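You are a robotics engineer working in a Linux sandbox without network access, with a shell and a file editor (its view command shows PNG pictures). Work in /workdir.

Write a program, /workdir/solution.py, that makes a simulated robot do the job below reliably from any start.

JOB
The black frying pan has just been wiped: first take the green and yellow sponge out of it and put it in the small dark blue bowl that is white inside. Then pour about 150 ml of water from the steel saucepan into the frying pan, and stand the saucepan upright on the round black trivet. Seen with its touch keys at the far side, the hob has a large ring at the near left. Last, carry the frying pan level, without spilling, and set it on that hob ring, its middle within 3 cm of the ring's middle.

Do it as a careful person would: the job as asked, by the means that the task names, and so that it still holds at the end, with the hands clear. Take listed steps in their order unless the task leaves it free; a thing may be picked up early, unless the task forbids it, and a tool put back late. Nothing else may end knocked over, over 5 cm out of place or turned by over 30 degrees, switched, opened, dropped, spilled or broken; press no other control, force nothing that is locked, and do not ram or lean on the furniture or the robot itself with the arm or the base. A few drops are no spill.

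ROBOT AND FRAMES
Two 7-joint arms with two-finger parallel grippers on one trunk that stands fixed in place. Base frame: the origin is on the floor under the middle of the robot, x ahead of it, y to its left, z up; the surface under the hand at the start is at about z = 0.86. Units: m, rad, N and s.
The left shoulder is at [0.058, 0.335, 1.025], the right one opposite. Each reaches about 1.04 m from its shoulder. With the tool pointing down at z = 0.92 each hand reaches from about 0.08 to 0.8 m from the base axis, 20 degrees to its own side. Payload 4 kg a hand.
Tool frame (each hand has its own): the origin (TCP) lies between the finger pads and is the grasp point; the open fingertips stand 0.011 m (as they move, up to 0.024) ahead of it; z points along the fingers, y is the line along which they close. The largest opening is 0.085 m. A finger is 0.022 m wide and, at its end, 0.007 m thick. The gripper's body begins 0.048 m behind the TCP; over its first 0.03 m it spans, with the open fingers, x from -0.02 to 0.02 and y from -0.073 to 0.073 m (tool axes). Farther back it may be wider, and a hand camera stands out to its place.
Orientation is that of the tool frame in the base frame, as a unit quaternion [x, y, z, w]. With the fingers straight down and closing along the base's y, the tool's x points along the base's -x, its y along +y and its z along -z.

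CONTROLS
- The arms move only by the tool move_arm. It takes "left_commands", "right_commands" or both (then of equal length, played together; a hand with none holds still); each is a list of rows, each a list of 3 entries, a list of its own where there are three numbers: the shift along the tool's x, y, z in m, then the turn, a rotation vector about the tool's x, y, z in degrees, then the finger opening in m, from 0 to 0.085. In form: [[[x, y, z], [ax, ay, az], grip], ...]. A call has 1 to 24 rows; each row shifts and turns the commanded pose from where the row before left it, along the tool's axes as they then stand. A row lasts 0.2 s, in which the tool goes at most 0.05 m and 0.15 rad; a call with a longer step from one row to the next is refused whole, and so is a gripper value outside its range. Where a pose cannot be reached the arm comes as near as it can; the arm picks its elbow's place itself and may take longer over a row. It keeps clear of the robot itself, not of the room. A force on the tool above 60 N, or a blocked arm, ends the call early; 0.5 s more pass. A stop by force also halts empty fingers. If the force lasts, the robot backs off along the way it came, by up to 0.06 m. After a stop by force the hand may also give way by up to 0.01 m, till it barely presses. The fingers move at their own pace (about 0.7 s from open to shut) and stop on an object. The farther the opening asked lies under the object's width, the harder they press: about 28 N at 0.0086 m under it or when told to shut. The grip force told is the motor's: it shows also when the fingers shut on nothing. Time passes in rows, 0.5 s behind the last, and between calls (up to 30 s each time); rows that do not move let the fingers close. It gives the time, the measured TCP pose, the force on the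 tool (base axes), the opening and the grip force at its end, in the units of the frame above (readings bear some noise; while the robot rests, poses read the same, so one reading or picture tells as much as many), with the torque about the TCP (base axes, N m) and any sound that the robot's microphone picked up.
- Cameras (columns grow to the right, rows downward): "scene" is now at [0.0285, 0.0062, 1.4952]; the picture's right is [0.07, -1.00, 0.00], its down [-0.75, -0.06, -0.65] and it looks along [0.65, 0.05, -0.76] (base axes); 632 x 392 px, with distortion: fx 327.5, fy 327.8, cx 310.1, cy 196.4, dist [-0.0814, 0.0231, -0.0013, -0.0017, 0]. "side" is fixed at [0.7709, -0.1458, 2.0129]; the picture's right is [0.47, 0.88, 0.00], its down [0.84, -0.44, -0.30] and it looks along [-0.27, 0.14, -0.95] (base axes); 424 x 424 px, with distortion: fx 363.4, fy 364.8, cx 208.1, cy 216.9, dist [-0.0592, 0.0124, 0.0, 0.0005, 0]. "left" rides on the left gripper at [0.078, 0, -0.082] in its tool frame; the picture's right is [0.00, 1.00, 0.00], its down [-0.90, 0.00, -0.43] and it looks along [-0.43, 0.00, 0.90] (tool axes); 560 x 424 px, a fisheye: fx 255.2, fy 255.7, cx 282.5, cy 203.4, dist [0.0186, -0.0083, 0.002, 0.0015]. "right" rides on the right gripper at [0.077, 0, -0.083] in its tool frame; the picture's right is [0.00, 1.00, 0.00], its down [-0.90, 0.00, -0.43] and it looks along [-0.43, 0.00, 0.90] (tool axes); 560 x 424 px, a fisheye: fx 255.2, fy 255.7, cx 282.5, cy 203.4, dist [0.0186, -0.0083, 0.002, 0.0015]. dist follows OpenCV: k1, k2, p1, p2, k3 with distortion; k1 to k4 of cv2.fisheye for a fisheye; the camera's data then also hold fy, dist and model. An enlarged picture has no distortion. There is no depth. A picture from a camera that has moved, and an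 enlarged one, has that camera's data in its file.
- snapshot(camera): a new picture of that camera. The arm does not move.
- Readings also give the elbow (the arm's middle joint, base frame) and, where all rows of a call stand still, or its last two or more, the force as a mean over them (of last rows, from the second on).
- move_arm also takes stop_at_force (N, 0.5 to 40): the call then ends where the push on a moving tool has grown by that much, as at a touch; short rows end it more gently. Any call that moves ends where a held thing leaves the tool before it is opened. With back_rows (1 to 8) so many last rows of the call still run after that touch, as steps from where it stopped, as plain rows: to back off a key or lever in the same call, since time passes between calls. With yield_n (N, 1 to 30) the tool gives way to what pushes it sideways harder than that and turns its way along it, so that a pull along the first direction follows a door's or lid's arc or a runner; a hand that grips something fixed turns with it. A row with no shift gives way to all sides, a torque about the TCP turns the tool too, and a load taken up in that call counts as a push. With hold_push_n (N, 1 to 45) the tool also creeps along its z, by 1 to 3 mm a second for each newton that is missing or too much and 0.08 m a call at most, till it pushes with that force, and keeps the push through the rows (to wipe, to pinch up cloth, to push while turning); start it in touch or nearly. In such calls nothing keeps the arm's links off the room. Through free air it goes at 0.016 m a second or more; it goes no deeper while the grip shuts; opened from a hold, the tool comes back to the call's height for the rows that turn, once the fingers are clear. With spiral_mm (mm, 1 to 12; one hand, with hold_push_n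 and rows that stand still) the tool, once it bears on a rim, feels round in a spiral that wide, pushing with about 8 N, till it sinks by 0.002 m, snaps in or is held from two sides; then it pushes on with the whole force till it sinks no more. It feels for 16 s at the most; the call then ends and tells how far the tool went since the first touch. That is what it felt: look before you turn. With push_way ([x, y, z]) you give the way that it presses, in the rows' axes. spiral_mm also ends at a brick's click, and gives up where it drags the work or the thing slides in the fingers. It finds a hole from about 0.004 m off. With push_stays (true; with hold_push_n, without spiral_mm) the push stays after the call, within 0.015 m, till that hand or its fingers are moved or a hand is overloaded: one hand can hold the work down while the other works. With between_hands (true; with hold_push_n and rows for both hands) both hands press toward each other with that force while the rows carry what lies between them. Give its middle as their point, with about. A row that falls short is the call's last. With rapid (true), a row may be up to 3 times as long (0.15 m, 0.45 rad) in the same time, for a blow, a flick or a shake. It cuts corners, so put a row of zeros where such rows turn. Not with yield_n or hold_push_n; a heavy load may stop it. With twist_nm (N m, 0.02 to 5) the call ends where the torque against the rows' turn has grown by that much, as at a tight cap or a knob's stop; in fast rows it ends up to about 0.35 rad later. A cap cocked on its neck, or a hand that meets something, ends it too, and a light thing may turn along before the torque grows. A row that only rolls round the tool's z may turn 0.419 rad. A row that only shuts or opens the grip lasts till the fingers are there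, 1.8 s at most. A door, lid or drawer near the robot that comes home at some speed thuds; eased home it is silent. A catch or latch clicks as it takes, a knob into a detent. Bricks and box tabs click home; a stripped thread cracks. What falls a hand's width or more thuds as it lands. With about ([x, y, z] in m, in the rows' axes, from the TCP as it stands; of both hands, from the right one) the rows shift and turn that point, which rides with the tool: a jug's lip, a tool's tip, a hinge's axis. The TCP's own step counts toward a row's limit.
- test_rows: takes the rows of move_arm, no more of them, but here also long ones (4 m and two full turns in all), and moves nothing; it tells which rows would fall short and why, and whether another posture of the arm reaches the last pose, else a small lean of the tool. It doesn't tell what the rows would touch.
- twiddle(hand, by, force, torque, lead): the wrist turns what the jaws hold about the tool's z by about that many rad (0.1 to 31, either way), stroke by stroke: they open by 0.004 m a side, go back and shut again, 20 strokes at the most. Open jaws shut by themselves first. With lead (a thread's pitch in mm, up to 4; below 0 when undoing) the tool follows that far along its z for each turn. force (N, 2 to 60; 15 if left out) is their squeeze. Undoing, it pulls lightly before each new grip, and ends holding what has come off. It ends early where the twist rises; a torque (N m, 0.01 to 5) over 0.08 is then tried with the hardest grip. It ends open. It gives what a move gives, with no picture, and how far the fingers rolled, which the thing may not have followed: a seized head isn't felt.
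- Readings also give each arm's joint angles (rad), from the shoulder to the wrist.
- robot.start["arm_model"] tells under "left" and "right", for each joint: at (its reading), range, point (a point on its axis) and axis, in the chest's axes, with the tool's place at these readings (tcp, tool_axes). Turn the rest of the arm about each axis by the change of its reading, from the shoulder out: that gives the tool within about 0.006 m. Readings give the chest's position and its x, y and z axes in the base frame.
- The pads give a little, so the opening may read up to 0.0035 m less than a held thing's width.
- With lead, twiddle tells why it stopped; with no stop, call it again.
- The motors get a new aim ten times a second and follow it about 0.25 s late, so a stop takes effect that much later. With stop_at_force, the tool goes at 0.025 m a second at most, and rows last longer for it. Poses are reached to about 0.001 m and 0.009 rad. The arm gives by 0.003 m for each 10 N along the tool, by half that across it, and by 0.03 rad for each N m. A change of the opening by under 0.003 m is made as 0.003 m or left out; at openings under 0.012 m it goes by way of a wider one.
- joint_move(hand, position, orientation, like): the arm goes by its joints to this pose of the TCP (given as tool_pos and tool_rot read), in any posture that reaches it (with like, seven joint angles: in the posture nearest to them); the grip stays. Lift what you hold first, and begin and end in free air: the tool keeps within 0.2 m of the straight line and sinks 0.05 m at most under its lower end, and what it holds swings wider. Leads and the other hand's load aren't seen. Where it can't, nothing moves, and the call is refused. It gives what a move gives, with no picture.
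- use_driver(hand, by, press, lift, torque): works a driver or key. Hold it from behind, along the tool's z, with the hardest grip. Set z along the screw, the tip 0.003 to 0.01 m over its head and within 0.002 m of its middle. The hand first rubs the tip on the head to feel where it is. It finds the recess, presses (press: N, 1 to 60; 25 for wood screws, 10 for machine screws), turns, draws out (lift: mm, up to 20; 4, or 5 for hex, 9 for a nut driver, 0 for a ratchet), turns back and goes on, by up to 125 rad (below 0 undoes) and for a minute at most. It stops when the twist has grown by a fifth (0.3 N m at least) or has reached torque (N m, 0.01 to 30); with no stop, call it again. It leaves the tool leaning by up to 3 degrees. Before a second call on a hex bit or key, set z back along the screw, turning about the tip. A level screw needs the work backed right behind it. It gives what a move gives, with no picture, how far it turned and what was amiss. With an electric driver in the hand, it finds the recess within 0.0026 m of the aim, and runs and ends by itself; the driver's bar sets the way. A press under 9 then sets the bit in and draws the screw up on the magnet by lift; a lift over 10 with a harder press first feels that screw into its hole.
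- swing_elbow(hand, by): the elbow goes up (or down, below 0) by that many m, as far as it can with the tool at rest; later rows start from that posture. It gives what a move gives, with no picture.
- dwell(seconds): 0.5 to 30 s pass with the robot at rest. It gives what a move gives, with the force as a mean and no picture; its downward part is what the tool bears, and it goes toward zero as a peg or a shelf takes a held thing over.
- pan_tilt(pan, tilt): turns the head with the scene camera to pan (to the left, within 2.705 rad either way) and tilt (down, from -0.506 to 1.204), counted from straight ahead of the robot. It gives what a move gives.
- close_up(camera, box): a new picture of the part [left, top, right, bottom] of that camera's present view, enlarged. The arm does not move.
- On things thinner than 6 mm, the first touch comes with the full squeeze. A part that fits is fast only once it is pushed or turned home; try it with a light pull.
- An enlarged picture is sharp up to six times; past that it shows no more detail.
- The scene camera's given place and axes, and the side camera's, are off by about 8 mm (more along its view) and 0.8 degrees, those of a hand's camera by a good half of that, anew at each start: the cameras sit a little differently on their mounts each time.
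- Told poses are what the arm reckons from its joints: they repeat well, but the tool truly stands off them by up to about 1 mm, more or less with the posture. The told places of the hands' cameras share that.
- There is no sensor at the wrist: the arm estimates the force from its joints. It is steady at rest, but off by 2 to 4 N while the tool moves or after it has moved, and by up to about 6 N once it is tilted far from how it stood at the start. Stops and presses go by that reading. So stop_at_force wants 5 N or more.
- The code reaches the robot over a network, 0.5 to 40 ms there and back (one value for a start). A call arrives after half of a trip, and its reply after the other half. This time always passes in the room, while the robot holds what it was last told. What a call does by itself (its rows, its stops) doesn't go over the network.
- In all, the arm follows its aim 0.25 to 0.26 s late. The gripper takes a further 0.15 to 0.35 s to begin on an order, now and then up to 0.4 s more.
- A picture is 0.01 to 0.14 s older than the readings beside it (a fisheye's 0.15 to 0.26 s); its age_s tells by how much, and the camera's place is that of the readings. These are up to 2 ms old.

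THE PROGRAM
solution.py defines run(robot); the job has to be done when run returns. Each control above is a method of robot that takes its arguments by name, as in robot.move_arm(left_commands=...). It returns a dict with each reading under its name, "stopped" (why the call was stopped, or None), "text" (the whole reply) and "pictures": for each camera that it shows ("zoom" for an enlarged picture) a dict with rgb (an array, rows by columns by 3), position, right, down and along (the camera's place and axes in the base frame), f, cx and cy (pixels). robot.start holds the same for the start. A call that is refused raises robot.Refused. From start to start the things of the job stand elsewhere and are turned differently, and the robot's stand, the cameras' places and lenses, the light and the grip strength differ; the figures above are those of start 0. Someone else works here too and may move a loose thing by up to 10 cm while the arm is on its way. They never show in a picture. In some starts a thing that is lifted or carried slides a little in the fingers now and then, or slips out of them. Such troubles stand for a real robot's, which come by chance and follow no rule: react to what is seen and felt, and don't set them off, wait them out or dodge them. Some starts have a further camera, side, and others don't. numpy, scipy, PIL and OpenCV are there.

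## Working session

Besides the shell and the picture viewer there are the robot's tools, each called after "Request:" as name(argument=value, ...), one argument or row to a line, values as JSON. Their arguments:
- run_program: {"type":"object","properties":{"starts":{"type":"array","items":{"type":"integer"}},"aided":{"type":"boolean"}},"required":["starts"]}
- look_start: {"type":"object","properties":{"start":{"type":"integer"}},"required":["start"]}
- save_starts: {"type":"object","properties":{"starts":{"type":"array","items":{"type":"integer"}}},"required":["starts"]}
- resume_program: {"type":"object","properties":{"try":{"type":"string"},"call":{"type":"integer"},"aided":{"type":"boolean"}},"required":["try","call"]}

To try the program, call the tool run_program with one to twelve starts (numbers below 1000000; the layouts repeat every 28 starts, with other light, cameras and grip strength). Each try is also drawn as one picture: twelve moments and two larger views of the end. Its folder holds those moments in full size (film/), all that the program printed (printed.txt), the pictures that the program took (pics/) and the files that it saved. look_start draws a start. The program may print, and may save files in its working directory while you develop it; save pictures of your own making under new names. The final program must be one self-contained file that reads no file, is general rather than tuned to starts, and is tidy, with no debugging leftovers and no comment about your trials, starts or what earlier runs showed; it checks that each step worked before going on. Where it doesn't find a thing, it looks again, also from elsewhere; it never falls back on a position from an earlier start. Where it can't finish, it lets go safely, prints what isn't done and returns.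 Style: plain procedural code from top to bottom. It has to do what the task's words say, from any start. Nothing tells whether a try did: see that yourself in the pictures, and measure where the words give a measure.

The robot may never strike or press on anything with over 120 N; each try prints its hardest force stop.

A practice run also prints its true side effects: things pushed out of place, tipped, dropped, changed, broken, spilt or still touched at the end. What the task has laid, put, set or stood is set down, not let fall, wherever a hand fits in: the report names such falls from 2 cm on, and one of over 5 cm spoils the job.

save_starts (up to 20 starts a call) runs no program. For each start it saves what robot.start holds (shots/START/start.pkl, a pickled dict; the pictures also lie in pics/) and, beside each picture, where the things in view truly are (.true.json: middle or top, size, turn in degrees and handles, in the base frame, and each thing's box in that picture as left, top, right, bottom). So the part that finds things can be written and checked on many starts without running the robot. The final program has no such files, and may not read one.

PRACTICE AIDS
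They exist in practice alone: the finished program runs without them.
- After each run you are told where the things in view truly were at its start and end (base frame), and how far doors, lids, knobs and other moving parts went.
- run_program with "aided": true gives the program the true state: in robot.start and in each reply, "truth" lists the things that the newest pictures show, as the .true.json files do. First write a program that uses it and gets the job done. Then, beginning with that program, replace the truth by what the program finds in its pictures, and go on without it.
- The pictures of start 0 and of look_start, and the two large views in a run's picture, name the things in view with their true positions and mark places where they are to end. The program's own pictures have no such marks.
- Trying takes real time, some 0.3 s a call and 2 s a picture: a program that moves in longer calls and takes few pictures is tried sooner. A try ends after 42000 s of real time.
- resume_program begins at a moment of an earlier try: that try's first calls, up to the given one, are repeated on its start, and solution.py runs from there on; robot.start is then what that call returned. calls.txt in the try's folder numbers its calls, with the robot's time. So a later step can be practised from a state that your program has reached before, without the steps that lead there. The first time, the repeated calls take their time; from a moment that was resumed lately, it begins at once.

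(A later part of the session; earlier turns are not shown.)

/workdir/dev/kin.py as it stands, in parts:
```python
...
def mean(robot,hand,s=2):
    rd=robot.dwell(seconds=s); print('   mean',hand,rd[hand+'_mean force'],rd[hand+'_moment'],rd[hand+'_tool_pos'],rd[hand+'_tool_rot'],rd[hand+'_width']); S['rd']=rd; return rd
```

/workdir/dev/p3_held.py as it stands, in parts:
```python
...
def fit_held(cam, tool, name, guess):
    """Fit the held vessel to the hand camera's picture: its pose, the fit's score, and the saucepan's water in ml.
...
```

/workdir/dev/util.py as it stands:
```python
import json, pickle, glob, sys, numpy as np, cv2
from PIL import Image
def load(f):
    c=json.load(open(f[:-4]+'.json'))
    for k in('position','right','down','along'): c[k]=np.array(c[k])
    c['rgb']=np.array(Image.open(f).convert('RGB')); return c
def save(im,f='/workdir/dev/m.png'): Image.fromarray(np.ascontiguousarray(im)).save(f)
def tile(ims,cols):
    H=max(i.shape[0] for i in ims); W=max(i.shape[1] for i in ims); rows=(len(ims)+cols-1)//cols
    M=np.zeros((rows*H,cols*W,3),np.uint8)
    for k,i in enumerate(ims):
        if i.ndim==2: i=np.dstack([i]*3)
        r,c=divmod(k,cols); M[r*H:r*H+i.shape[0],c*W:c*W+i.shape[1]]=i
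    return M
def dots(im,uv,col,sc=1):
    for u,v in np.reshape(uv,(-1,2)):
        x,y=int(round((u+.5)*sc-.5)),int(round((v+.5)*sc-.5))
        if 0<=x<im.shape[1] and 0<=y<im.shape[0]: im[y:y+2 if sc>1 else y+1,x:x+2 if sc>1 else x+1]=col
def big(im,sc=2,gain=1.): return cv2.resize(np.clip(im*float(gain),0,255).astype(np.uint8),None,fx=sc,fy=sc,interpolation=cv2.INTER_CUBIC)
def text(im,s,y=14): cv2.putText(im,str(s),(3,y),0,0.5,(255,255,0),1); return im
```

```bash
cd /workdir; cat > dev/b3.py <<'E'
import sys,re,glob
for d in sorted(glob.glob('runs/%s_*'%sys.argv[1])):
    out=[];on=len(sys.argv)>3
    for l in open(d+'/log.txt'):
        m=re.search(r't (\d+) held (\w+).* score (\S+) sag (\S+) (\S+) z (\S+) tilt (\S+) true (\S+) foot (\S+) w (\S+) fz (\S+) ml (\S+)',l)
        if l.startswith('Poured'): on=True; out.append('POUR')
        if l.startswith('  grip 0.0 '): out.append('\n   G%s'%l.split()[3])
        if m and m.group(2)==sys.argv[2]:
            g=m.groups(); out.append('(z%s t%.0f/%s f%d w%.1f)'%(g[5],float(g[6]),g[7],1000*float(g[8]),1000*float(g[9])))
    print(d[9:],' '.join(out).replace('\n   G',' G'))
E
python3 dev/b3.py 022 frying; grep -h "real" runs/022_start112/log.txt | cut -c1-60
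```

```text
start110  G38.2 (z41 t1/0 f865 w4.1) (z33 t1/1 f881 w4.1) (z34 t0/0 f884 w4.1)  G38.8 (z34 t9/10 f854 w4.1) POUR (z39 t2/2 f876 w4.1) (z39 t2/1 f882 w4.1) (z42 t3/1 f881 w4.1) (z44 t2/3 f878 w4.1) (z46 t2/4 f876 w4.1)  G38.5 (z41 t1/0 f866 w3.5) (z34 t2/0 f882 w3.5) (z39 t2/1 f880 w3.5)
start111  G16.3 (z47 t0/0 f866 w3.7) (z35 t0/0 f881 w3.7) (z35 t0/0 f883 w3.7)  G17.1 (z35 t9/9 f858 w3.7) POUR (z41 t0/5 f858 w6.3) (z44 t1/5 f858 w6.3) (z47 t1/6 f857 w6.7)  G16.7 (z43 t1/0 f866 w3.7) (z34 t1/5 f858 w6.3) (z34 t1/5 f858 w6.7) (z41 t1/5 f858 w6.7) (z48 t1/8 f855 w8.5)  G17.0 (z43 t1/0 f866 w3.7) (z42 t1/5 f858 w6.7) (z50 t2/8 f854 w8.5)  G16.0 (z44 t1/0 f866 w3.7) (z42 t1/5 f858 w6.7) (z51 t1/8 f854 w8.5)  G16.5 (z44 t1/0 f866 w3.7) (z39 t1/5 f859 w6.7) (z51 t0/7 f856 w8.1)  G17.6 (z46 t1/0 f866 w4.4) (z38 t1/5 f858 w7.0) (z45 t2/7 f857 w8.1)  G17.8 (z45 t1/0 f866 w4.4) (z41 t1/5 f859 w6.7) (z48 t1/7 f856 w8.5)  G17.1 (z45 t1/0 f866 w4.1) (z35 t1/5 f858 w7.0) (z42 t2/6 f858 w7.8)
start112  G24.1 (z32 t1/0 f865 w3.4) (z33 t0/0 f880 w4.2) (z33 t0/0 f881 w4.2) (z34 t0/0 f880 w4.2)  G24.3 (z33 t9/9 f856 w4.2) POUR (z37 t2/2 f875 w4.2) (z36 t1/1 f878 w4.2) (z38 t1/2 f876 w4.2) (z39 t1/2 f876 w4.2) (z42 t1/3 f873 w4.2)
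start113  G36.6 (z35 t1/0 f865 w3.5) (z34 t1/1 f882 w3.5) (z34 t1/0 f882 w3.5) (z34 t0/1 f881 w3.5)  G37.4 (z35 t9/10 f854 w3.5) POUR (z39 t2/2 f876 w3.5) (z39 t2/2 f878 w3.5) (z39 t2/2 f877 w3.5) (z39 t2/3 f875 w3.5) (z45 t1/5 f866 w3.5)  G36.3 (z35 t2/0 f865 w3.5) (z51 t2/0 f866 w2.7)  G36.1 (z35 t2/0 f866 w3.5) (z34 t2/1 f882 w3.5) (z34 t2/1 f879 w3.5)
start114  G18.6 (z33 t0/0 f866 w4.1) (z34 t0/0 f880 w4.1) (z34 t0/0 f881 w4.1)  G19.7 (z34 t9/9 f859 w4.1) POUR (z42 t2/5 f859 w6.1) (z42 t1/6 f858 w6.8) (z42 t1/6 f857 w7.1) (z41 t1/6 f857 w7.1) (z43 t1/7 f856 w8.2) (z48 t1/8 f855 w8.2)  G18.9 (z32 t2/0 f866 w4.1) (z31 t1/4 f865 w6.1) (z31 t0/4 f864 w6.1)
start115  G19.2 (z42 t1/0 f866 w3.6)  G20.3 (z34 t8/9 f855 w4.0) POUR (z41 t1/5 f861 w6.0) (z49 t1/6 f858 w6.7)  G19.7 (z43 t2/0 f866 w4.0) (z39 t1/4 f864 w6.0) (z39 t1/4 f864 w6.0) (z40 t1/4 f864 w6.0) (z42 t2/5 f864 w6.5) (z48 t1/7 f860 w6.5)  G19.7 (z30 t1/0 f866 w4.0) (z31 t2/1 f881 w4.0) (z31 t0/2 f876 w4.0)
start116  G38.0 (z34 t1/0 f865 w4.0)  G37.8 (z32 t8/9 f860 w4.0) POUR (z35 t1/0 f881 w4.0) (z35 t2/0 f882 w4.0) (z37 t2/1 f880 w4.0) (z38 t2/1 f880 w4.0) (z39 t1/3 f877 w4.0) (z38 t1/4 f872 w4.0)
start117  G38.0 (z35 t0/0 f866 w3.6)  G38.7 (z32 t8/9 f860 w3.6) POUR (z35 t2/1 f880 w3.6) (z52 t1/0 f866 w2.4)  G38.4 (z36 t1/0 f866 w3.6) (z48 t0/1 f865 w2.7)  G37.8 (z35 t1/0 f866 w3.2) (z36 t1/1 f880 w3.2) (z37 t1/1 f881 w3.2) (z39 t2/1 f881 w3.2) (z39 t1/1 f881 w3.2) (z40 t1/2 f879 w3.2)
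start118  G36.7 (z34 t1/0 f865 w4.1) (z32 t1/1 f881 w4.1) (z34 t1/0 f884 w4.1) (z35 t0/1 f881 w4.1)  G36.4 (z35 t9/10 f856 w4.1) POUR (z34 t1/1 f881 w4.1) (z40 t2/1 f877 w4.1) (z40 t1/2 f877 w4.1) (z40 t1/2 f876 w4.1) (z40 t0/4 f868 w3.6)
start119  G36.8 (z47 t1/0 f866 w3.2) (z37 t1/0 f882 w3.2) (z37 t1/1 f881 w3.2) (z36 t0/1 f883 w3.2)  G37.2 (z36 t9/9 f857 w3.2) POUR (z41 t2/2 f878 w3.6) (z43 t2/2 f877 w2.3) (z44 t2/2 f878 w2.3) (z45 t2/2 f878 w2.3)  G36.5 (z49 t1/0 f866 w3.6) (z34 t2/1 f879 w3.6) (z37 t1/2 f874 w3.6)
start120  G26.6 (z32 t1/0 f866 w4.0)  G28.4 (z33 t8/9 f859 w4.0) POUR (z34 t1/0 f882 w4.0) (z35 t2/0 f883 w4.0) (z36 t1/1 f880 w4.0) (z37 t2/2 f878 w4.0) (z38 t2/3 f875 w4.0) (z38 t1/4 f869 w4.0)
start121  G18.3 (z37 t0/0 f866 w4.0) (z35 t1/1 f879 w4.0) (z37 t0/1 f881 w4.0)  G17.9 (z38 t9/10 f856 w4.0) POUR (z49 t1/6 f858 w6.4)  G17.7 (z39 t2/0 f866 w3.6) (z36 t2/5 f859 w6.0) (z41 t1/5 f859 w6.4) (z48 t1/6 f857 w6.8)  G18.2 (z36 t1/0 f866 w4.0) (z39 t1/5 f859 w6.8) (z42 t1/6 f858 w7.6) (z45 t0/8 f855 w8.0)
  feel t 30.6 real 41 False left 0.5 mm [-0.5, -0.3, 0.1] 
  feel t 47.8 real 150 False left 0.9 mm [-0.5, 1.5, -0.9] 
  feel t 90.7 real 224 False left 0.4 mm [-1.3, 1.8, 0.5] 
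  feel t 100.5 real 243 False left 0.8 mm [-0.2, 0.9, -7.0] 
  feel t 105.8 real 254 False left 1.7 mm [-0.5, 2.1, -7.0] 
  feel t 118.8 real 280 False left 0.6 mm [-1.8, 0.7, 1.1] 
  feel t 131.9 real 312 False left 0.9 mm [1.9, 0.6, -8.6] 
  feel t 139.4 real 329 False left 2.0 mm [0.3, 0.3, -9.0] 
  feel t 146.7 real 347 False left 2.0 mm [-0.5, 1.1, -9.5] 
  feel t 225.2 real 5317 False left 1.5 mm [0.6, 0.6, -6.5] 
  feel t 231.9 real 5818 False left 1.1 mm [0.1, 0.9, -7.3] 
  feel t 239.1 real 6268 False left 0.4 mm [1.4, -0.1, -8.0]
  feel t 243.7 real 6572 True left 49.5 mm [-0.1, -1.3, -0.7
  feel t 258.3 real 7546 False left 2.5 mm [-0.5, -0.6, -8.8
  feel t 264.6 real 7967 False left 1.6 mm [-1.4, -0.7, -9.0
  feel t 270.9 real 8365 False left 2.5 mm [-0.6, 0.1, -10.1
  feel t 277.1 real 8759 False left 2.1 mm [-0.8, -1.0, -8.0
  feel t 281.2 real 9016 True left 31.8 mm [-1.1, 2.0, -4.8]
```

View /workdir/runs/022_start111/film.png

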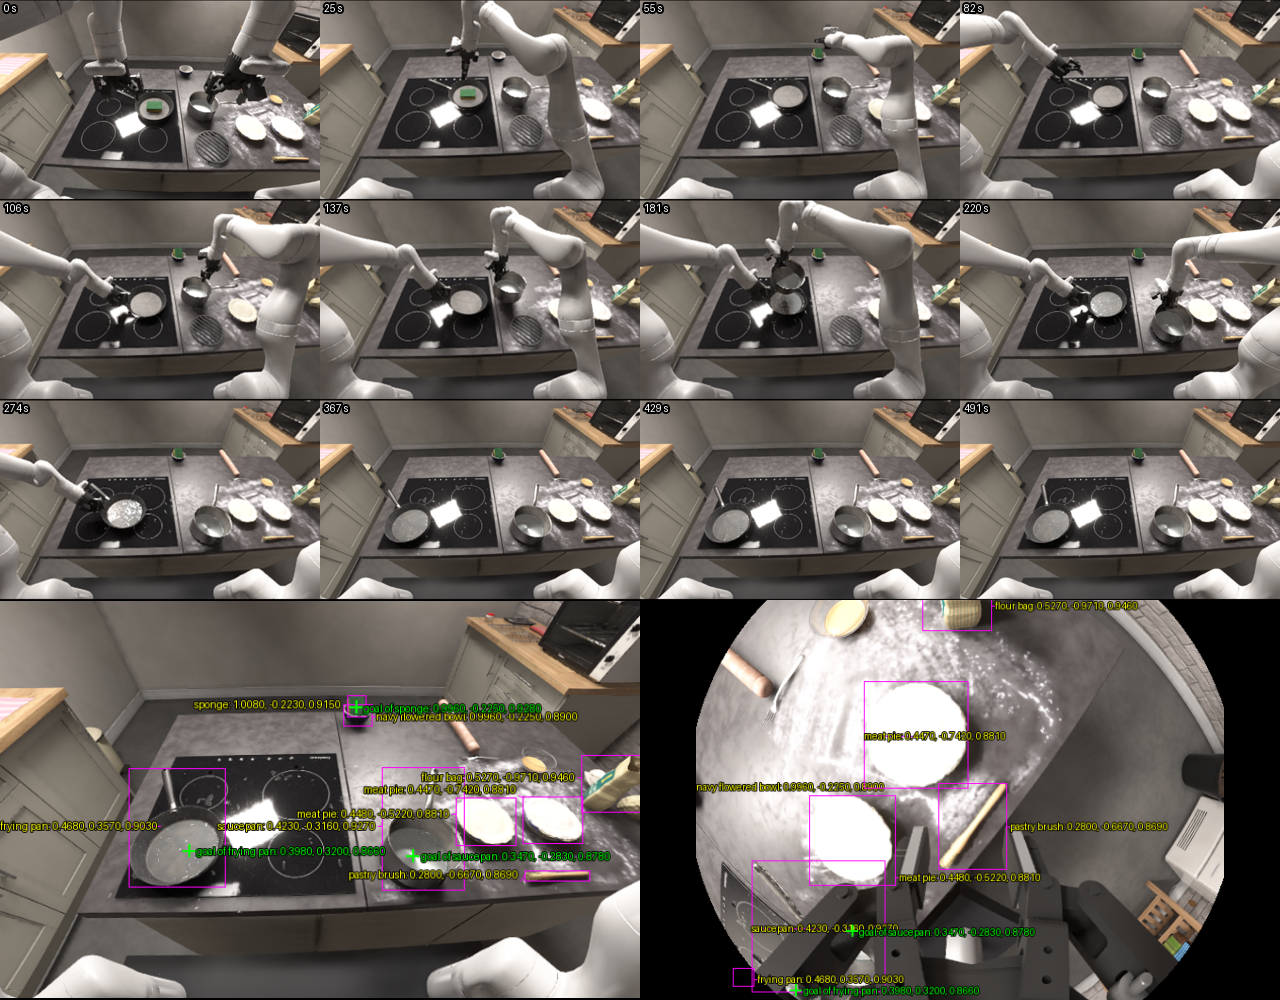

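```bash
cd /workdir; cat dev/t15.py; grep -E "held frying" runs/022_start120/log.txt | cut -c1-120; python3 dev/t15.py 1.1 022_start111:33,43 022_start120:31,36
```

```text
import sys,time,glob; sys.path.insert(0,'/workdir/dev')
from util import *
exec(open('/workdir/dev/main.py').read())
ims=[]
for a in sys.argv[2:]:
  d,ii=a.split(':'); L=pickle.load(open('runs/'+d+'/log.pkl','rb'))
  for i in map(int,ii.split(',')):
    e=L[i]; _,name,tool,guess,first=[c for c in e['calls'] if c[0]=='held'][0]
    pose,score,ml=fit_held(e['cam'],tool,name,guess); sc=float(sys.argv[1])
    im=big(e['cam']['rgb'],sc,1.2)
    for (r,h),col in zip(HELD_EDGES[name],((255,0,0),(0,255,0),(0,200,255))): dots(im,project(e['cam'],placed(pose,circle(r,h,64))),col,sc)
    ims.append(text(im,'%s %d s%.2f ml%.0f'%(d,i,score,ml)))
save(tile(ims,2))
  #13 t 94 held frying pan score 0.83 sag -0.1 0.6 z 32 tilt 0.6 true 0 foot 0.866 w 0.004 fz 0.6 ml 38 brim 74.7
  #20 t 128 held frying pan score 0.81 sag 0.0 1.0 z 33 tilt 8.0 true 9 foot 0.859 w 0.004 fz -5.2 ml 25 brim 77.3
  #32 t 229 held frying pan score 0.75 sag 0.4 2.4 z 34 tilt 1.4 true 0 foot 0.882 w 0.004 fz -6.6 ml 0 brim 80.0
  #33 t 235 held frying pan score 0.73 sag 1.1 3.2 z 35 tilt 2.1 true 0 foot 0.883 w 0.004 fz -6.7 ml 0 brim 80.0
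  #34 t 241 held frying pan score 0.73 sag 0.8 3.1 z 36 tilt 1.4 true 1 foot 0.88 w 0.004 fz -7.4 ml 1 brim 80.0
  #35 t 247 held frying pan score 0.71 sag 0.8 3.7 z 37 tilt 1.5 true 2 foot 0.878 w 0.004 fz -6.5 ml 0 brim 80.0
  #36 t 253 held frying pan score 0.69 sag 0.2 4.4 z 38 tilt 1.5 true 3 foot 0.875 w 0.004 fz -7.3 ml 0 brim 80.0
  #37 t 259 held frying pan score 0.59 sag -0.3 5.3 z 38 tilt 1.0 true 4 foot 0.869 w 0.004 fz -7.0 ml 5 brim 80.0Traceback (most recent call last):
  File "/workdir/dev/t15.py", line 8, in <module>
    e=L[i]; _,name,tool,guess,first=[c for c in e['calls'] if c[0]=='held'][0]
                                    ~~~~~~~~~~~~~~~~~~~~~~~~~~~~~~~~~~~~~~~^^^
IndexError: list index out of range
```

View /workdir/dev/m.png

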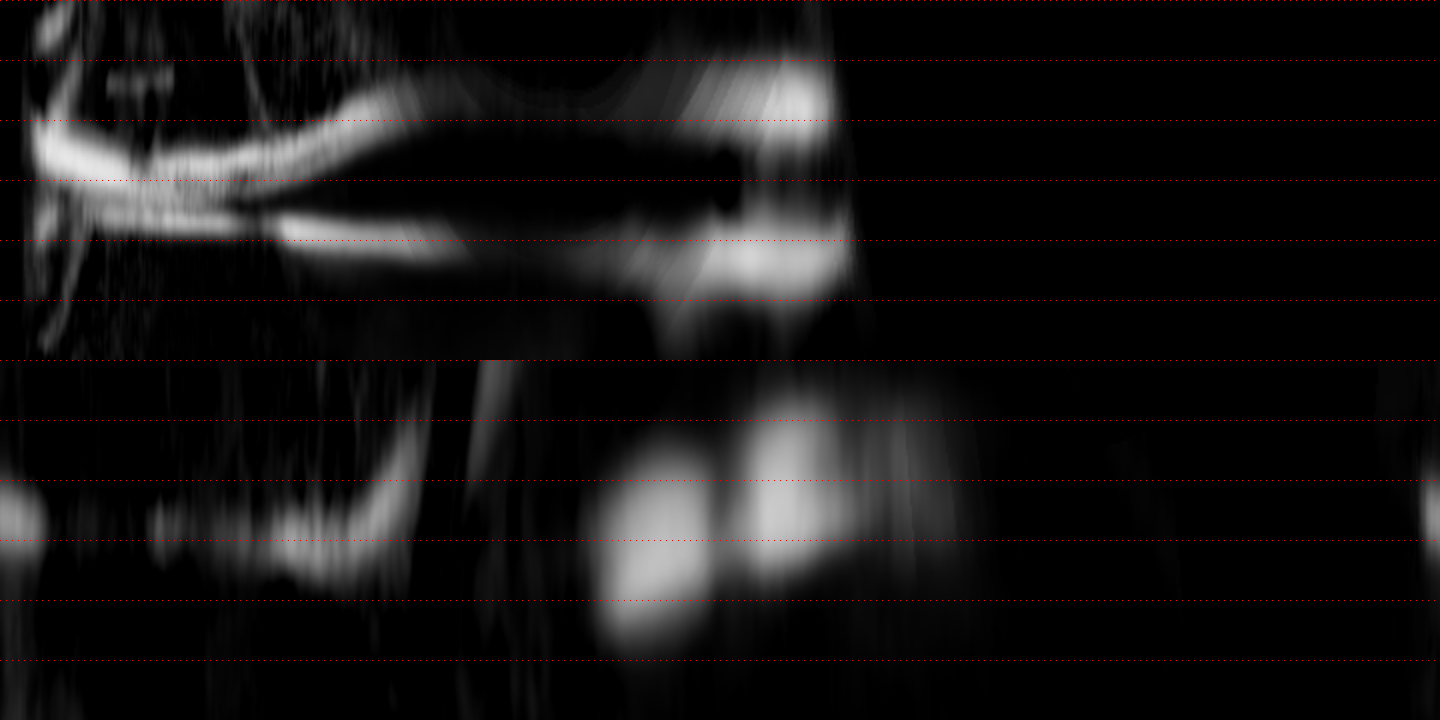

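```bash
cd /workdir; python3 dev/t15.py 1.4 022_start111:33,43 022_start120:32,37
```

```text
(no output)
```

View /workdir/dev/m.png

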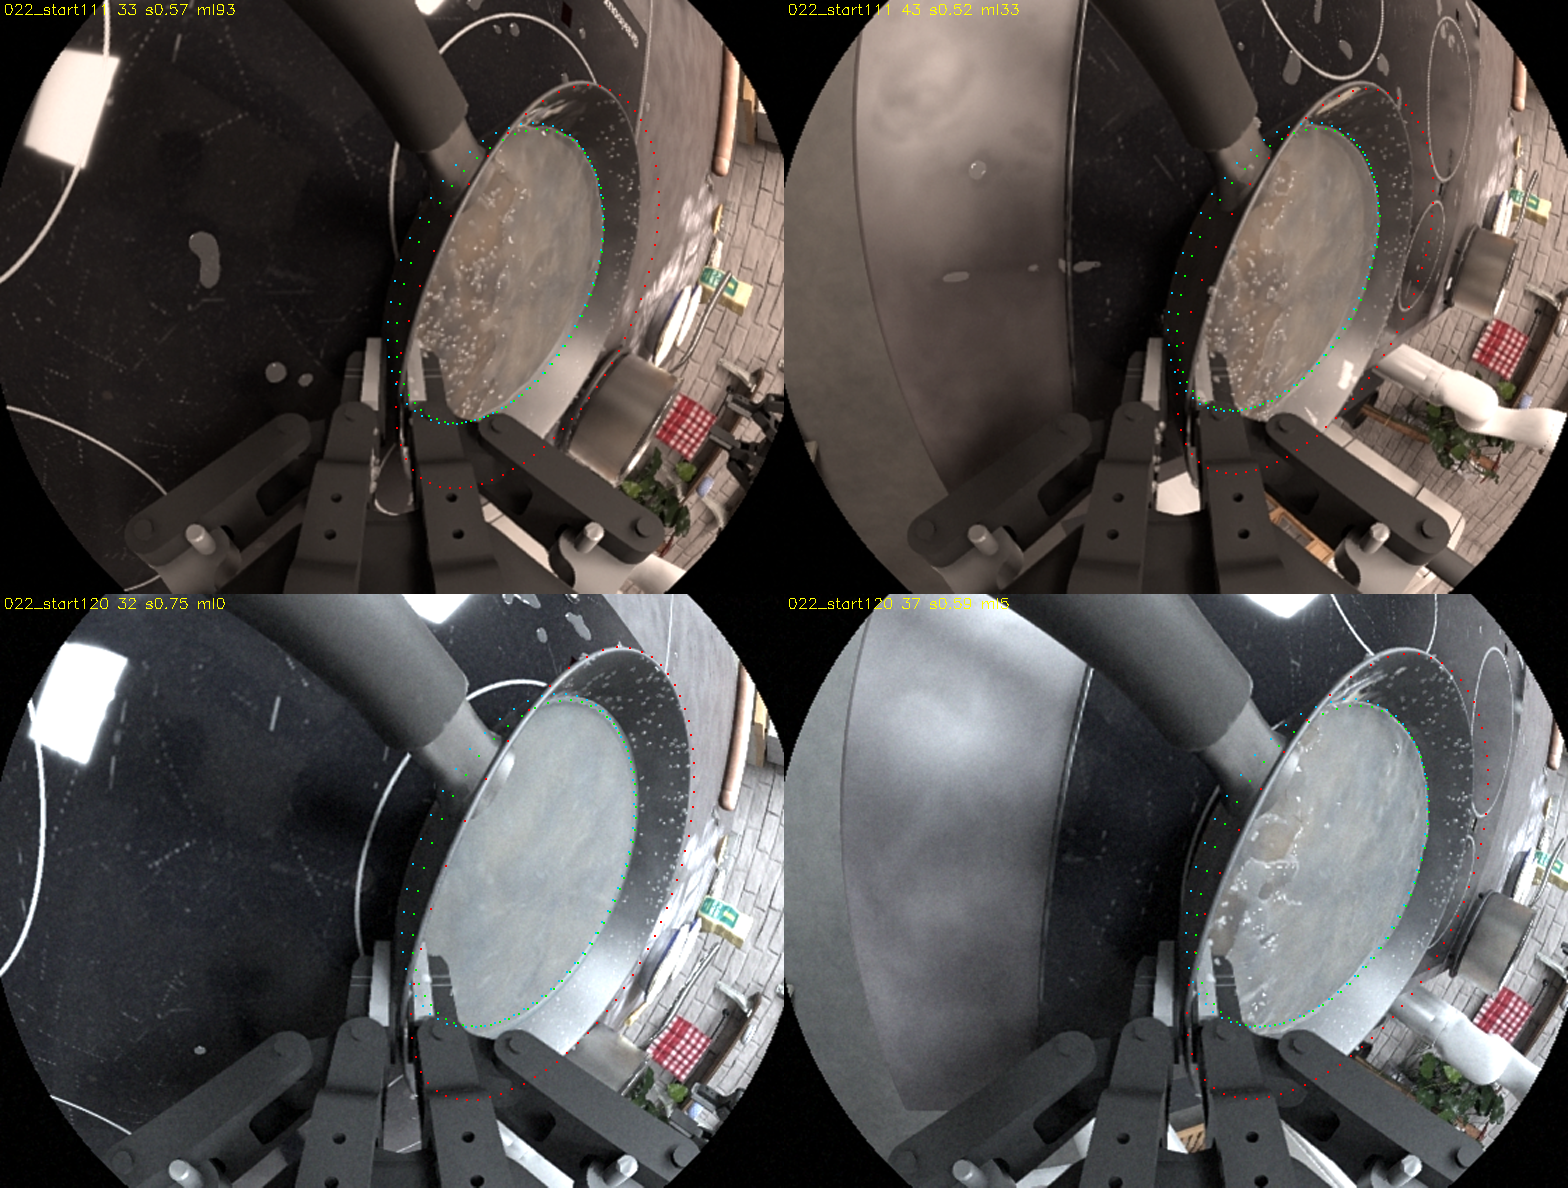

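```bash
cd /workdir; python3 dev/b3.py 022 saucepan | sed 's/  G[0-9.]*$//; s/\(  G[0-9.]*\)\{2,\} *$//'; grep -h "plan saucepan" runs/022*/log.txt | awk 'NR%2==0' | cut -c1-50; python3 - <<'E'
import pickle
L=pickle.load(open('/workdir/runs/022_start120/log.pkl','rb'))
for t in L[32]['truth']:
    if 'pan' in t['name'] or 'water' in t['name']: print(t)
print([t['name'] for t in L[32]['truth']])
E
cat dev/b1.py dev/mkheld.py
```

```text
start110  G38.2  G38.8 (z62 t4/0 f860 w4.1) (z63 t3/1 f894 w4.1) (z71 t4/1 f890 w4.1) (z74 t1/3 f889 w4.1) (z68 t1/3 f893 w4.1) (z68 t1/2 f919 w4.1) (z69 t28/29 f918 w4.1) (z68 t35/36 f882 w4.1) (z69 t29/30 f914 w4.1) POUR (z70 t1/1 f891 w4.1) (z71 t2/1 f893 w4.1) (z70 t2/2 f889 w4.1)
start111  G16.3  G17.1 (z64 t1/0 f860 w4.1) (z74 t2/4 f881 w6.3) (z73 t1/3 f889 w6.7) (z69 t1/3 f894 w6.7) (z69 t1/2 f923 w6.7) (z69 t26/27 f924 w5.6) (z69 t36/36 f882 w4.4) (z69 t27/28 f923 w3.7) POUR (z70 t1/1 f893 w4.1) (z72 t1/1 f891 w4.1) (z72 t0/3 f891 w4.4)
start112  G24.1  G24.3 (z64 t3/0 f860 w4.2) (z65 t3/1 f895 w4.2) (z73 t4/1 f893 w4.2) (z77 t2/4 f890 w4.2) (z71 t2/4 f893 w4.2) (z70 t1/2 f923 w4.2) (z67 t30/30 f918 w4.2) (z67 t39/39 f882 w4.2) (z69 t28/29 f917 w4.2) POUR (z71 t1/0 f896 w4.2) (z71 t2/1 f895 w4.2) (z71 t0/2 f891 w4.2)
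start113  G36.6  G37.4 (z63 t0/0 f860 w4.3) (z69 t0/1 f893 w3.9) (z70 t0/1 f895 w3.9) (z69 t0/1 f895 w3.9) (z71 t0/1 f895 w3.9) (z70 t0/2 f895 w3.9) (z70 t0/1 f924 w3.9) (z72 t30/30 f915 w4.7) (z71 t36/36 f883 w4.7) (z75 t28/29 f918 w4.7) POUR (z74 t0/1 f891 w4.7) (z75 t0/1 f892 w4.7) (z74 t0/1 f893 w4.7)  G36.3
start114  G18.6  G19.7 (z69 t3/0 f860 w4.8) (z75 t1/2 f891 w4.8) (z76 t4/4 f882 w5.1) (z75 t2/2 f889 w5.1) (z75 t0/1 f900 w4.8) (z76 t0/1 f928 w5.1) (z74 t28/29 f922 w4.8) (z76 t39/40 f881 w4.8) (z77 t28/29 f921 w4.8) POUR (z76 t0/1 f898 w4.8) (z78 t1/1 f898 w4.8) (z78 t1/1 f899 w4.8)
start115  G19.2  G20.3 (z73 t3/0 f860 w4.0) (z72 t2/2 f890 w5.3) (z76 t2/3 f887 w5.6) (z79 t1/4 f887 w5.6) (z72 t2/3 f896 w5.6) (z70 t2/2 f925 w5.6) (z68 t27/26 f924 w4.3) (z70 t36/36 f883 w4.0) (z71 t28/28 f921 w4.0) POUR (z71 t0/0 f898 w4.0) (z69 t1/0 f898 w4.0) (z69 t1/1 f894 w4.0) (z69 t0/2 f890 w4.0)  G19.7
start116  G38.0  G37.8 (z64 t1/0 f860 w4.0) (z66 t1/0 f897 w3.6) (z67 t1/1 f895 w3.6) (z67 t1/1 f894 w3.6) (z67 t0/1 f923 w3.6) (z67 t28/29 f921 w3.6) (z66 t38/39 f883 w3.6) (z67 t28/29 f920 w3.6) POUR (z67 t1/0 f895 w3.6) (z68 t2/0 f895 w3.6) (z68 t1/0 f896 w3.6) (z69 t1/1 f894 w3.6) (z68 t0/1 f895 w3.6)
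start117  G38.0  G38.7 (z68 t1/0 f860 w3.6) (z78 t2/2 f879 w4.4) (z77 t2/1 f888 w4.4) (z78 t1/1 f892 w4.4) (z78 t0/0 f926 w4.4) (z79 t28/28 f917 w4.4) (z79 t39/40 f878 w4.4) (z80 t29/29 f917 w4.4) POUR (z81 t0/1 f896 w4.4) (z81 t0/1 f897 w4.4) (z80 t0/1 f897 w4.4) (z80 t1/1 f895 w4.8)  G38.4
start118  G36.7  G36.4 (z64 t3/0 f860 w4.1) (z66 t3/0 f896 w3.6) (z72 t3/1 f892 w3.6) (z76 t1/3 f891 w3.6) (z71 t1/2 f896 w3.6) (z71 t0/2 f924 w3.6) (z69 t29/29 f922 w3.6) (z70 t39/39 f885 w3.6) (z70 t28/29 f921 w3.6) POUR (z71 t1/0 f898 w3.6) (z73 t1/1 f897 w3.6) (z75 t0/2 f893 w3.6)
start119  G36.8  G37.2 (z57 t4/0 f860 w4.0) (z60 t3/0 f896 w4.0) (z69 t4/2 f891 w4.0) (z75 t2/3 f887 w4.0) (z72 t2/4 f894 w4.0) (z71 t0/2 f922 w4.0) (z69 t29/30 f919 w4.0) (z69 t37/38 f882 w4.0) (z69 t29/30 f918 w4.0) POUR (z78 t2/2 f886 w4.3) (z75 t1/3 f890 w4.3)
start120  G26.6  G28.4 (z75 t1/0 f860 w5.2) (z68 t1/0 f897 w4.8) (z69 t1/1 f895 w4.8) (z69 t0/1 f896 w4.8) (z69 t0/1 f925 w4.8) (z70 t28/29 f917 w4.8) (z69 t37/37 f881 w4.8) (z69 t28/29 f918 w4.8) POUR (z70 t2/2 f889 w4.8) (z71 t1/1 f893 w4.8) (z72 t0/1 f895 w4.8) (z72 t0/1 f896 w4.8)
start121  G18.3  G17.9 (z62 t4/0 f860 w4.0) (z75 t1/2 f888 w5.2) (z73 t1/2 f892 w5.6) (z73 t1/2 f894 w5.6) (z72 t0/1 f898 w5.6) (z71 t0/1 f927 w5.6) (z72 t28/29 f921 w5.2) (z69 t36/37 f888 w4.0) (z70 t28/29 f918 w4.0) POUR (z71 t1/1 f896 w4.0) (z75 t2/1 f894 w4.0) (z76 t1/3 f893 w4.0)  G17.7
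  plan saucepan_route ((-35, 1, 0, 0), np.float64(
  plan saucepan_route ((35, 1, 0, 0), np.float64(0
  plan saucepan_route ((-35, 1, 0, 0), np.float64(
  plan saucepan_route ((35, -1, -12, 0), np.float6
  plan saucepan_route ((-35, 1, 0, 0), np.float64(
  plan saucepan_route ((-35, -1, 0, 0), np.float64
  plan saucepan_route ((35, -1, 0, 0), np.float64(
  plan saucepan_route ((35, -1, 0, 0), np.float64(
  plan saucepan_route ((-35, 1, 0, 0), np.float64(
  plan saucepan_route ((-35, 1, 0, 0), np.float64(
  plan saucepan_route ((35, 1, 0, 0), np.float64(0
  plan saucepan_route ((-35, 1, 0, 0), np.float64(
{'name': 'saucepan', 'centre': [0.345, -0.323, 0.927], 'size': [0.344, 0.178, 0.097], 'yaw': -26.0, 'tilt': 0, 'foot_top_z': [0.878, 0.975], 'handles': [[0.443, -0.37, 0.963]]}
{'name': 'frying pan', 'centre': [0.572, 0.046, 0.92], 'size': [0.387, 0.238, 0.073], 'yaw': 68.0, 'tilt': 0, 'foot_top_z': [0.882, 0.959], 'handles': [[0.622, 0.172, 0.939]]}
['sponge', 'navy flowered bowl', 'saucepan', 'frying pan', 'trivet', 'hob back right ring', 'trivet', 'hob plus key', 'hob minus key', 'hob power key', 'meat pie']
import sys,time,glob; sys.path.insert(0,'/workdir/dev')
from util import *
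from multiprocessing import Pool
src=open('/workdir/dev/p1_base.py').read()+open(sys.argv[1]).read()+open('/workdir/dev/p4_arm.py').read()
for a in sys.argv[2:]:
    x,y=a.split('=>'); assert x in src,x; src=src.replace(x,y)
exec(src)
J=[j for j in pickle.load(open('dev/held.pkl','rb')) if j['run'][-3:] in('104','107','108','109','100','103','t56','t61','t65','t88','t32','t89')]
def f(k):
    j=J[k]; g=shift([0.0845,0,0.068])
    nominal=j['tool']@np.linalg.inv(j['first'])
    if j['run'][:3]=='020': nominal=nominal@g@turn('y',-2.8)@np.linalg.inv(g)
    pose,score,ml=fit_held(j['cam'],j['tool'],'saucepan',nominal)
    r=Rotation.from_matrix(np.linalg.solve(nominal,pose)[:3,:3]).as_rotvec(degrees=True)
    return r[0],r[1],1000*np.linalg.solve(pose,j['tool'][:,3])[2],score,ml,np.degrees(np.arccos(pose[2,2])),j['t']['tilt']
cv2.setNumThreads(1)
with Pool() as p: R=np.array(p.map(f,range(len(J))))
runs=np.array([j['run'] for j in J]); dev=[]
for r in sorted(set(runs)):
    A=R[runs==r]; print(r[:3],r[9:],' '.join('%.0f/%.1f/%.0f%s'%(a[2],a[1],a[4],'@%+.1f'%(a[5]-a[6]) if a[5]>10 else '') for a in A))
    if r[:3]=='020': A=A[:4]
    dev+=list(A-np.median(A,0))
dev=np.array(dev); print('rms x %.2f y %.2f ml %.1f  bad %d/%d score %.3f min %.2f'%(*np.sqrt((dev**2).mean(0))[[0,1,4]],(abs(dev[:,4])>70).sum(),len(dev),R[:,3].mean(),R[:,3].min()))
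import sys,glob,pickle,numpy as np
J=[]
for d in sorted(sum([glob.glob('runs/%s_*'%r) for r in sys.argv[1:]],[])):
    try: L=pickle.load(open(d+'/log.pkl','rb'))
    except Exception: continue
    for i,e in enumerate(L):
        for c in e['calls']:
            if c[0]=='held' and len(c)==5 and c[1]=='saucepan':
                t=[t for t in e['truth'] or [] if t['name']==c[1]]
                J.append(dict(run=d[5:],i=i,cam=e['cam'],tool=c[2],guess=c[3],first=c[4],t=t[0] if t else None))
pickle.dump(J,open('dev/held.pkl','wb')); print(len(J)); print(J[-1]['t'])
```

```bash
cd /workdir; for s in 110 112 119 118; do grep "held sauce" runs/022_start$s/log.txt | head -2 | cut -c1-130; done; python3 dev/t15.py 1.4 022_start110:18,19 022_start112:20 022_start119:20
```

```text
  #18 t 112 held saucepan score 0.39 sag -2.1 6.4 z 62 tilt 4.1 true 0 foot 0.86 w 0.0041 fz 1.9 ml 266 brim 50.7
  #19 t 118 held saucepan score 0.39 sag -1.4 2.7 z 63 tilt 3.1 true 1 foot 0.894 w 0.0041 fz -10.5 ml 242 brim 52.4
  #19 t 121 held saucepan score 0.37 sag -1.4 5.8 z 64 tilt 3.3 true 0 foot 0.86 w 0.0042 fz 0.9 ml 236 brim 52.9
  #20 t 126 held saucepan score 0.43 sag -1.1 2.6 z 65 tilt 2.9 true 1 foot 0.895 w 0.0042 fz -9.4 ml 225 brim 53.7
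  #19 t 119 held saucepan score 0.38 sag -1.6 6.6 z 57 tilt 4.1 true 0 foot 0.86 w 0.004 fz 1.5 ml 252 brim 51.7
  #20 t 124 held saucepan score 0.38 sag -1.4 2.8 z 60 tilt 3.2 true 0 foot 0.896 w 0.004 fz -9.4 ml 205 brim 55.2
  #19 t 118 held saucepan score 0.39 sag -1.2 5.9 z 64 tilt 3.3 true 0 foot 0.86 w 0.0041 fz -0.3 ml 243 brim 52.3
  #20 t 123 held saucepan score 0.39 sag -1.3 2.8 z 66 tilt 3.1 true 0 foot 0.896 w 0.0036 fz -10.5 ml 231 brim 53.2
```

View /workdir/dev/m.png

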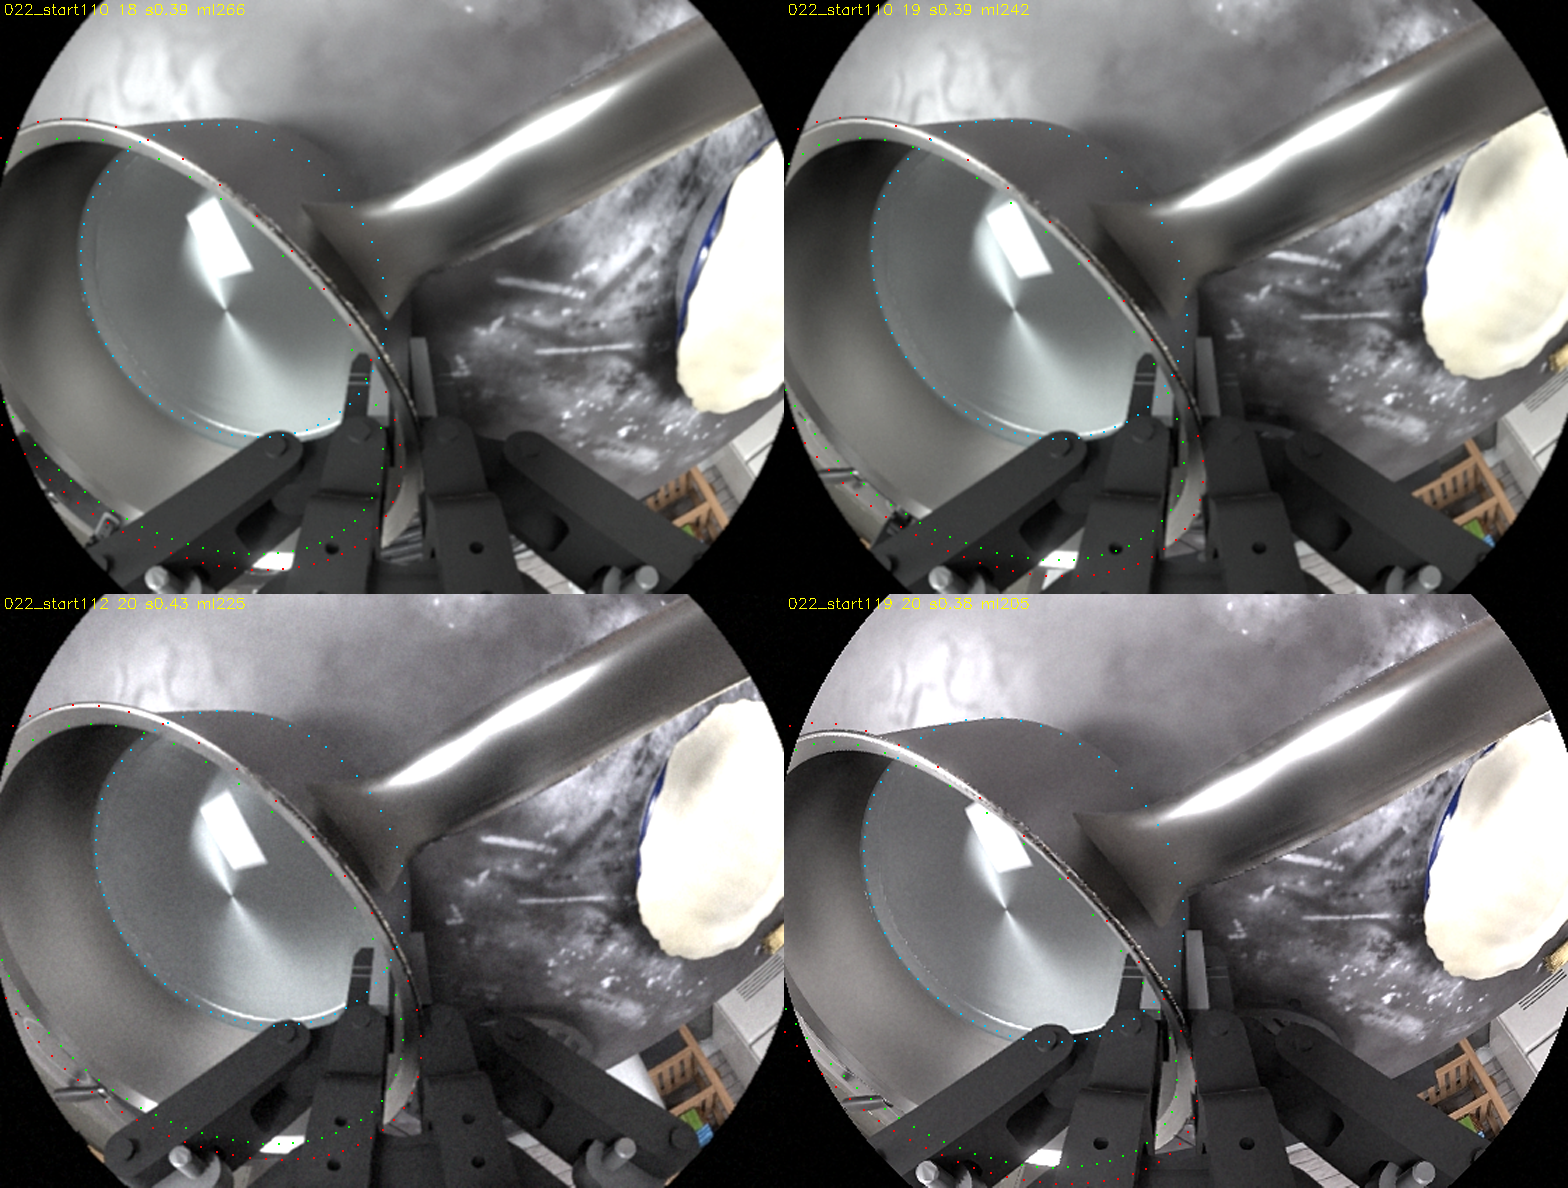

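```bash
cd /workdir; cat > dev/mkheld2.py <<'E'
import sys,glob,pickle,numpy as np
J=[]
for d in sorted(sum([glob.glob('runs/%s_*'%r) for r in sys.argv[1:]],[])):
    L=pickle.load(open(d+'/log.pkl','rb')); n=0
    for i,e in enumerate(L):
        for c in e['calls']:
            if c[0]=='held':
                t=[t for t in e['truth'] or [] if t['name']==c[1]]
                if not t: continue
                if c[1]=='saucepan' and t[0]['tilt']>20: n+=1
                J.append(dict(run=d[5:],i=i,name=c[1],cam=e['cam'],tool=c[2],guess=c[3],first=c[4],t=t[0],after=n>=3,w=e['now'][e['camera']+'_width']))
pickle.dump(J,open('dev/held2.pkl','wb')); print(len(J))
E
python3 dev/mkheld2.py 022
cat > dev/b4.py <<'E'
import sys,time,glob; sys.path.insert(0,'/workdir/dev')
from util import *
from multiprocessing import Pool
name={'p':'frying pan','s':'saucepan'}[sys.argv[1]]
src=open('/workdir/dev/p1_base.py').read()+open(sys.argv[2]).read()+open('/workdir/dev/p4_arm.py').read()
for a in sys.argv[3:]:
    x,y=a.split('=>'); assert x in src,x; src=src.replace(x,y)
exec(src)
J=[j for j in pickle.load(open('dev/held2.pkl','rb')) if j['name']==name]
def f(k):
    j=J[k]; standing=abs(j['guess'][2,2]-1)<1e-9 and min(abs(j['guess'][2,3]-z) for z in (.86,.866,.878))<1e-6
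    nominal=j['guess'] if standing else j['tool']@np.linalg.inv(j['first'])
    pose,score,ml=fit_held(j['cam'],j['tool'],name,nominal)
    return np.degrees(np.arccos(pose[2,2])),j['t']['tilt'],1000*np.linalg.solve(pose,j['tool'][:,3])[2],score,ml,j['after']
cv2.setNumThreads(1)
with Pool() as p: R=np.array(p.map(f,range(len(J))))
runs=np.array([j['run'] for j in J]); dev=[]
for r in sorted(set(runs)):
    A=R[runs==r]
    if name=='saucepan':
        print(r[9:],' '.join('%.0f%s'%(a[4],'@%+.0f'%(a[0]-a[1]) if a[0]>10 else '') for a in A))
        for s in (0,1): B=A[A[:,5]==s]; dev+=list(B[:,4]-np.median(B[B[:,0]>10,4]))
    else: print(r[9:],' '.join('%.0f:%.0f/%.0f'%(a[2],a[0],a[1]) for a in A))
dev=np.array(dev+[0]); e=R[:,0]-R[:,1]
print('tilt err mean %.2f rms %.2f >2: %d | ml rms %.1f bad %d/%d score %.3f min %.2f'%(e.mean(),np.sqrt((e**2).mean()),(abs(e)>2).sum(),np.sqrt((dev**2).mean()),(abs(dev)>70).sum(),len(R),R[:,3].mean(),R[:,3].min()))
E
time python3 dev/b4.py s dev/p3_held.py; python3 dev/b4.py s dev/p3_held.py '(past[:, 2] < -0.004) | (past[:, 2] > 0.005)=>(past[:, 2] > 0.005)'
```

```text
301
110 266 256 439 473 447 463 469@-1 469@-1 307@-1 284 240 159
111 449 435 457 478 440 426@-2 430@-1 299@-1 221 294 328
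112 236 231 401 419 393 397 382@+0 386@-0 233@-0 233 186 237
113 454 493 450 463 485 474 474 444@+0 449@-0 296@-2 282 274 282
114 231 389 430 367 377 385 367@-1 380@-1 216@-0 173 177 184
115 247 253 316 415 411 407 416@+0 429@-0 277@+0 233 222 249 223
116 397 379 394 399 401 397@-1 405@-1 259@-0 247 247 229 251 278
117 360 397 357 361 356 368@-1 380@-1 217@-1 171 165 170 174
118 243 233 278 421 420 411 392@+0 401@-0 245@-0 227 182 251
119 252 222 257 422 402 418 421@-1 427@-0 260@-1 236 242
120 446 441 425 452 452 439@-1 448@+0 283@-0 285 279 272 264
121 238 480 464 426 463 469 409@-2 421@-1 264@-0 218 233 221
tilt err mean -0.19 rms 1.26 >2: 15 | ml rms 59.8 bad 17/145 score 0.456 min 0.28
110 459 444 442 487 502 497 470@-0 469@-1 307@-1 305 282 290
111 446 437 464 480 455 425@-2 430@-1 298@-1 224 321 321
112 401 375 407 419 414 412 381@+0 384@-1 233@-1 243 230 233
113 459 491 457 475 490 462 471 444@+0 450@-1 295@-1 285 270 271
114 380 386 431 368 379 391 366@-1 380@-1 216@-0 161 191 196
115 402 418 415 415 411 427 416@+0 429@-0 277@+0 220 226 247 236
116 420 406 418 412 426 402@-1 404@-1 259@-0 239 244 230 253 274
117 363 401 359 364 355 368@-1 381@-1 217@-1 169 162 170 176
118 416 417 406 432 437 435 394@+1 403@-1 245@-0 251 234 250
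119 605 447 519 438 527 455 424@+0 429@-1 260@-1 233 255
120 439 437 430 452 453 440@-1 448@-0 283@-0 283 278 264 257
121 428 491 462 433 478 488 411@-2 419@-1 264@-1 227 237 237
tilt err mean -0.29 rms 0.79 >2: 2 | ml rms 30.8 bad 6/145 score 0.417 min 0.22
real	1m27.772s
user	2m45.915s
sys	0m1.185s
```

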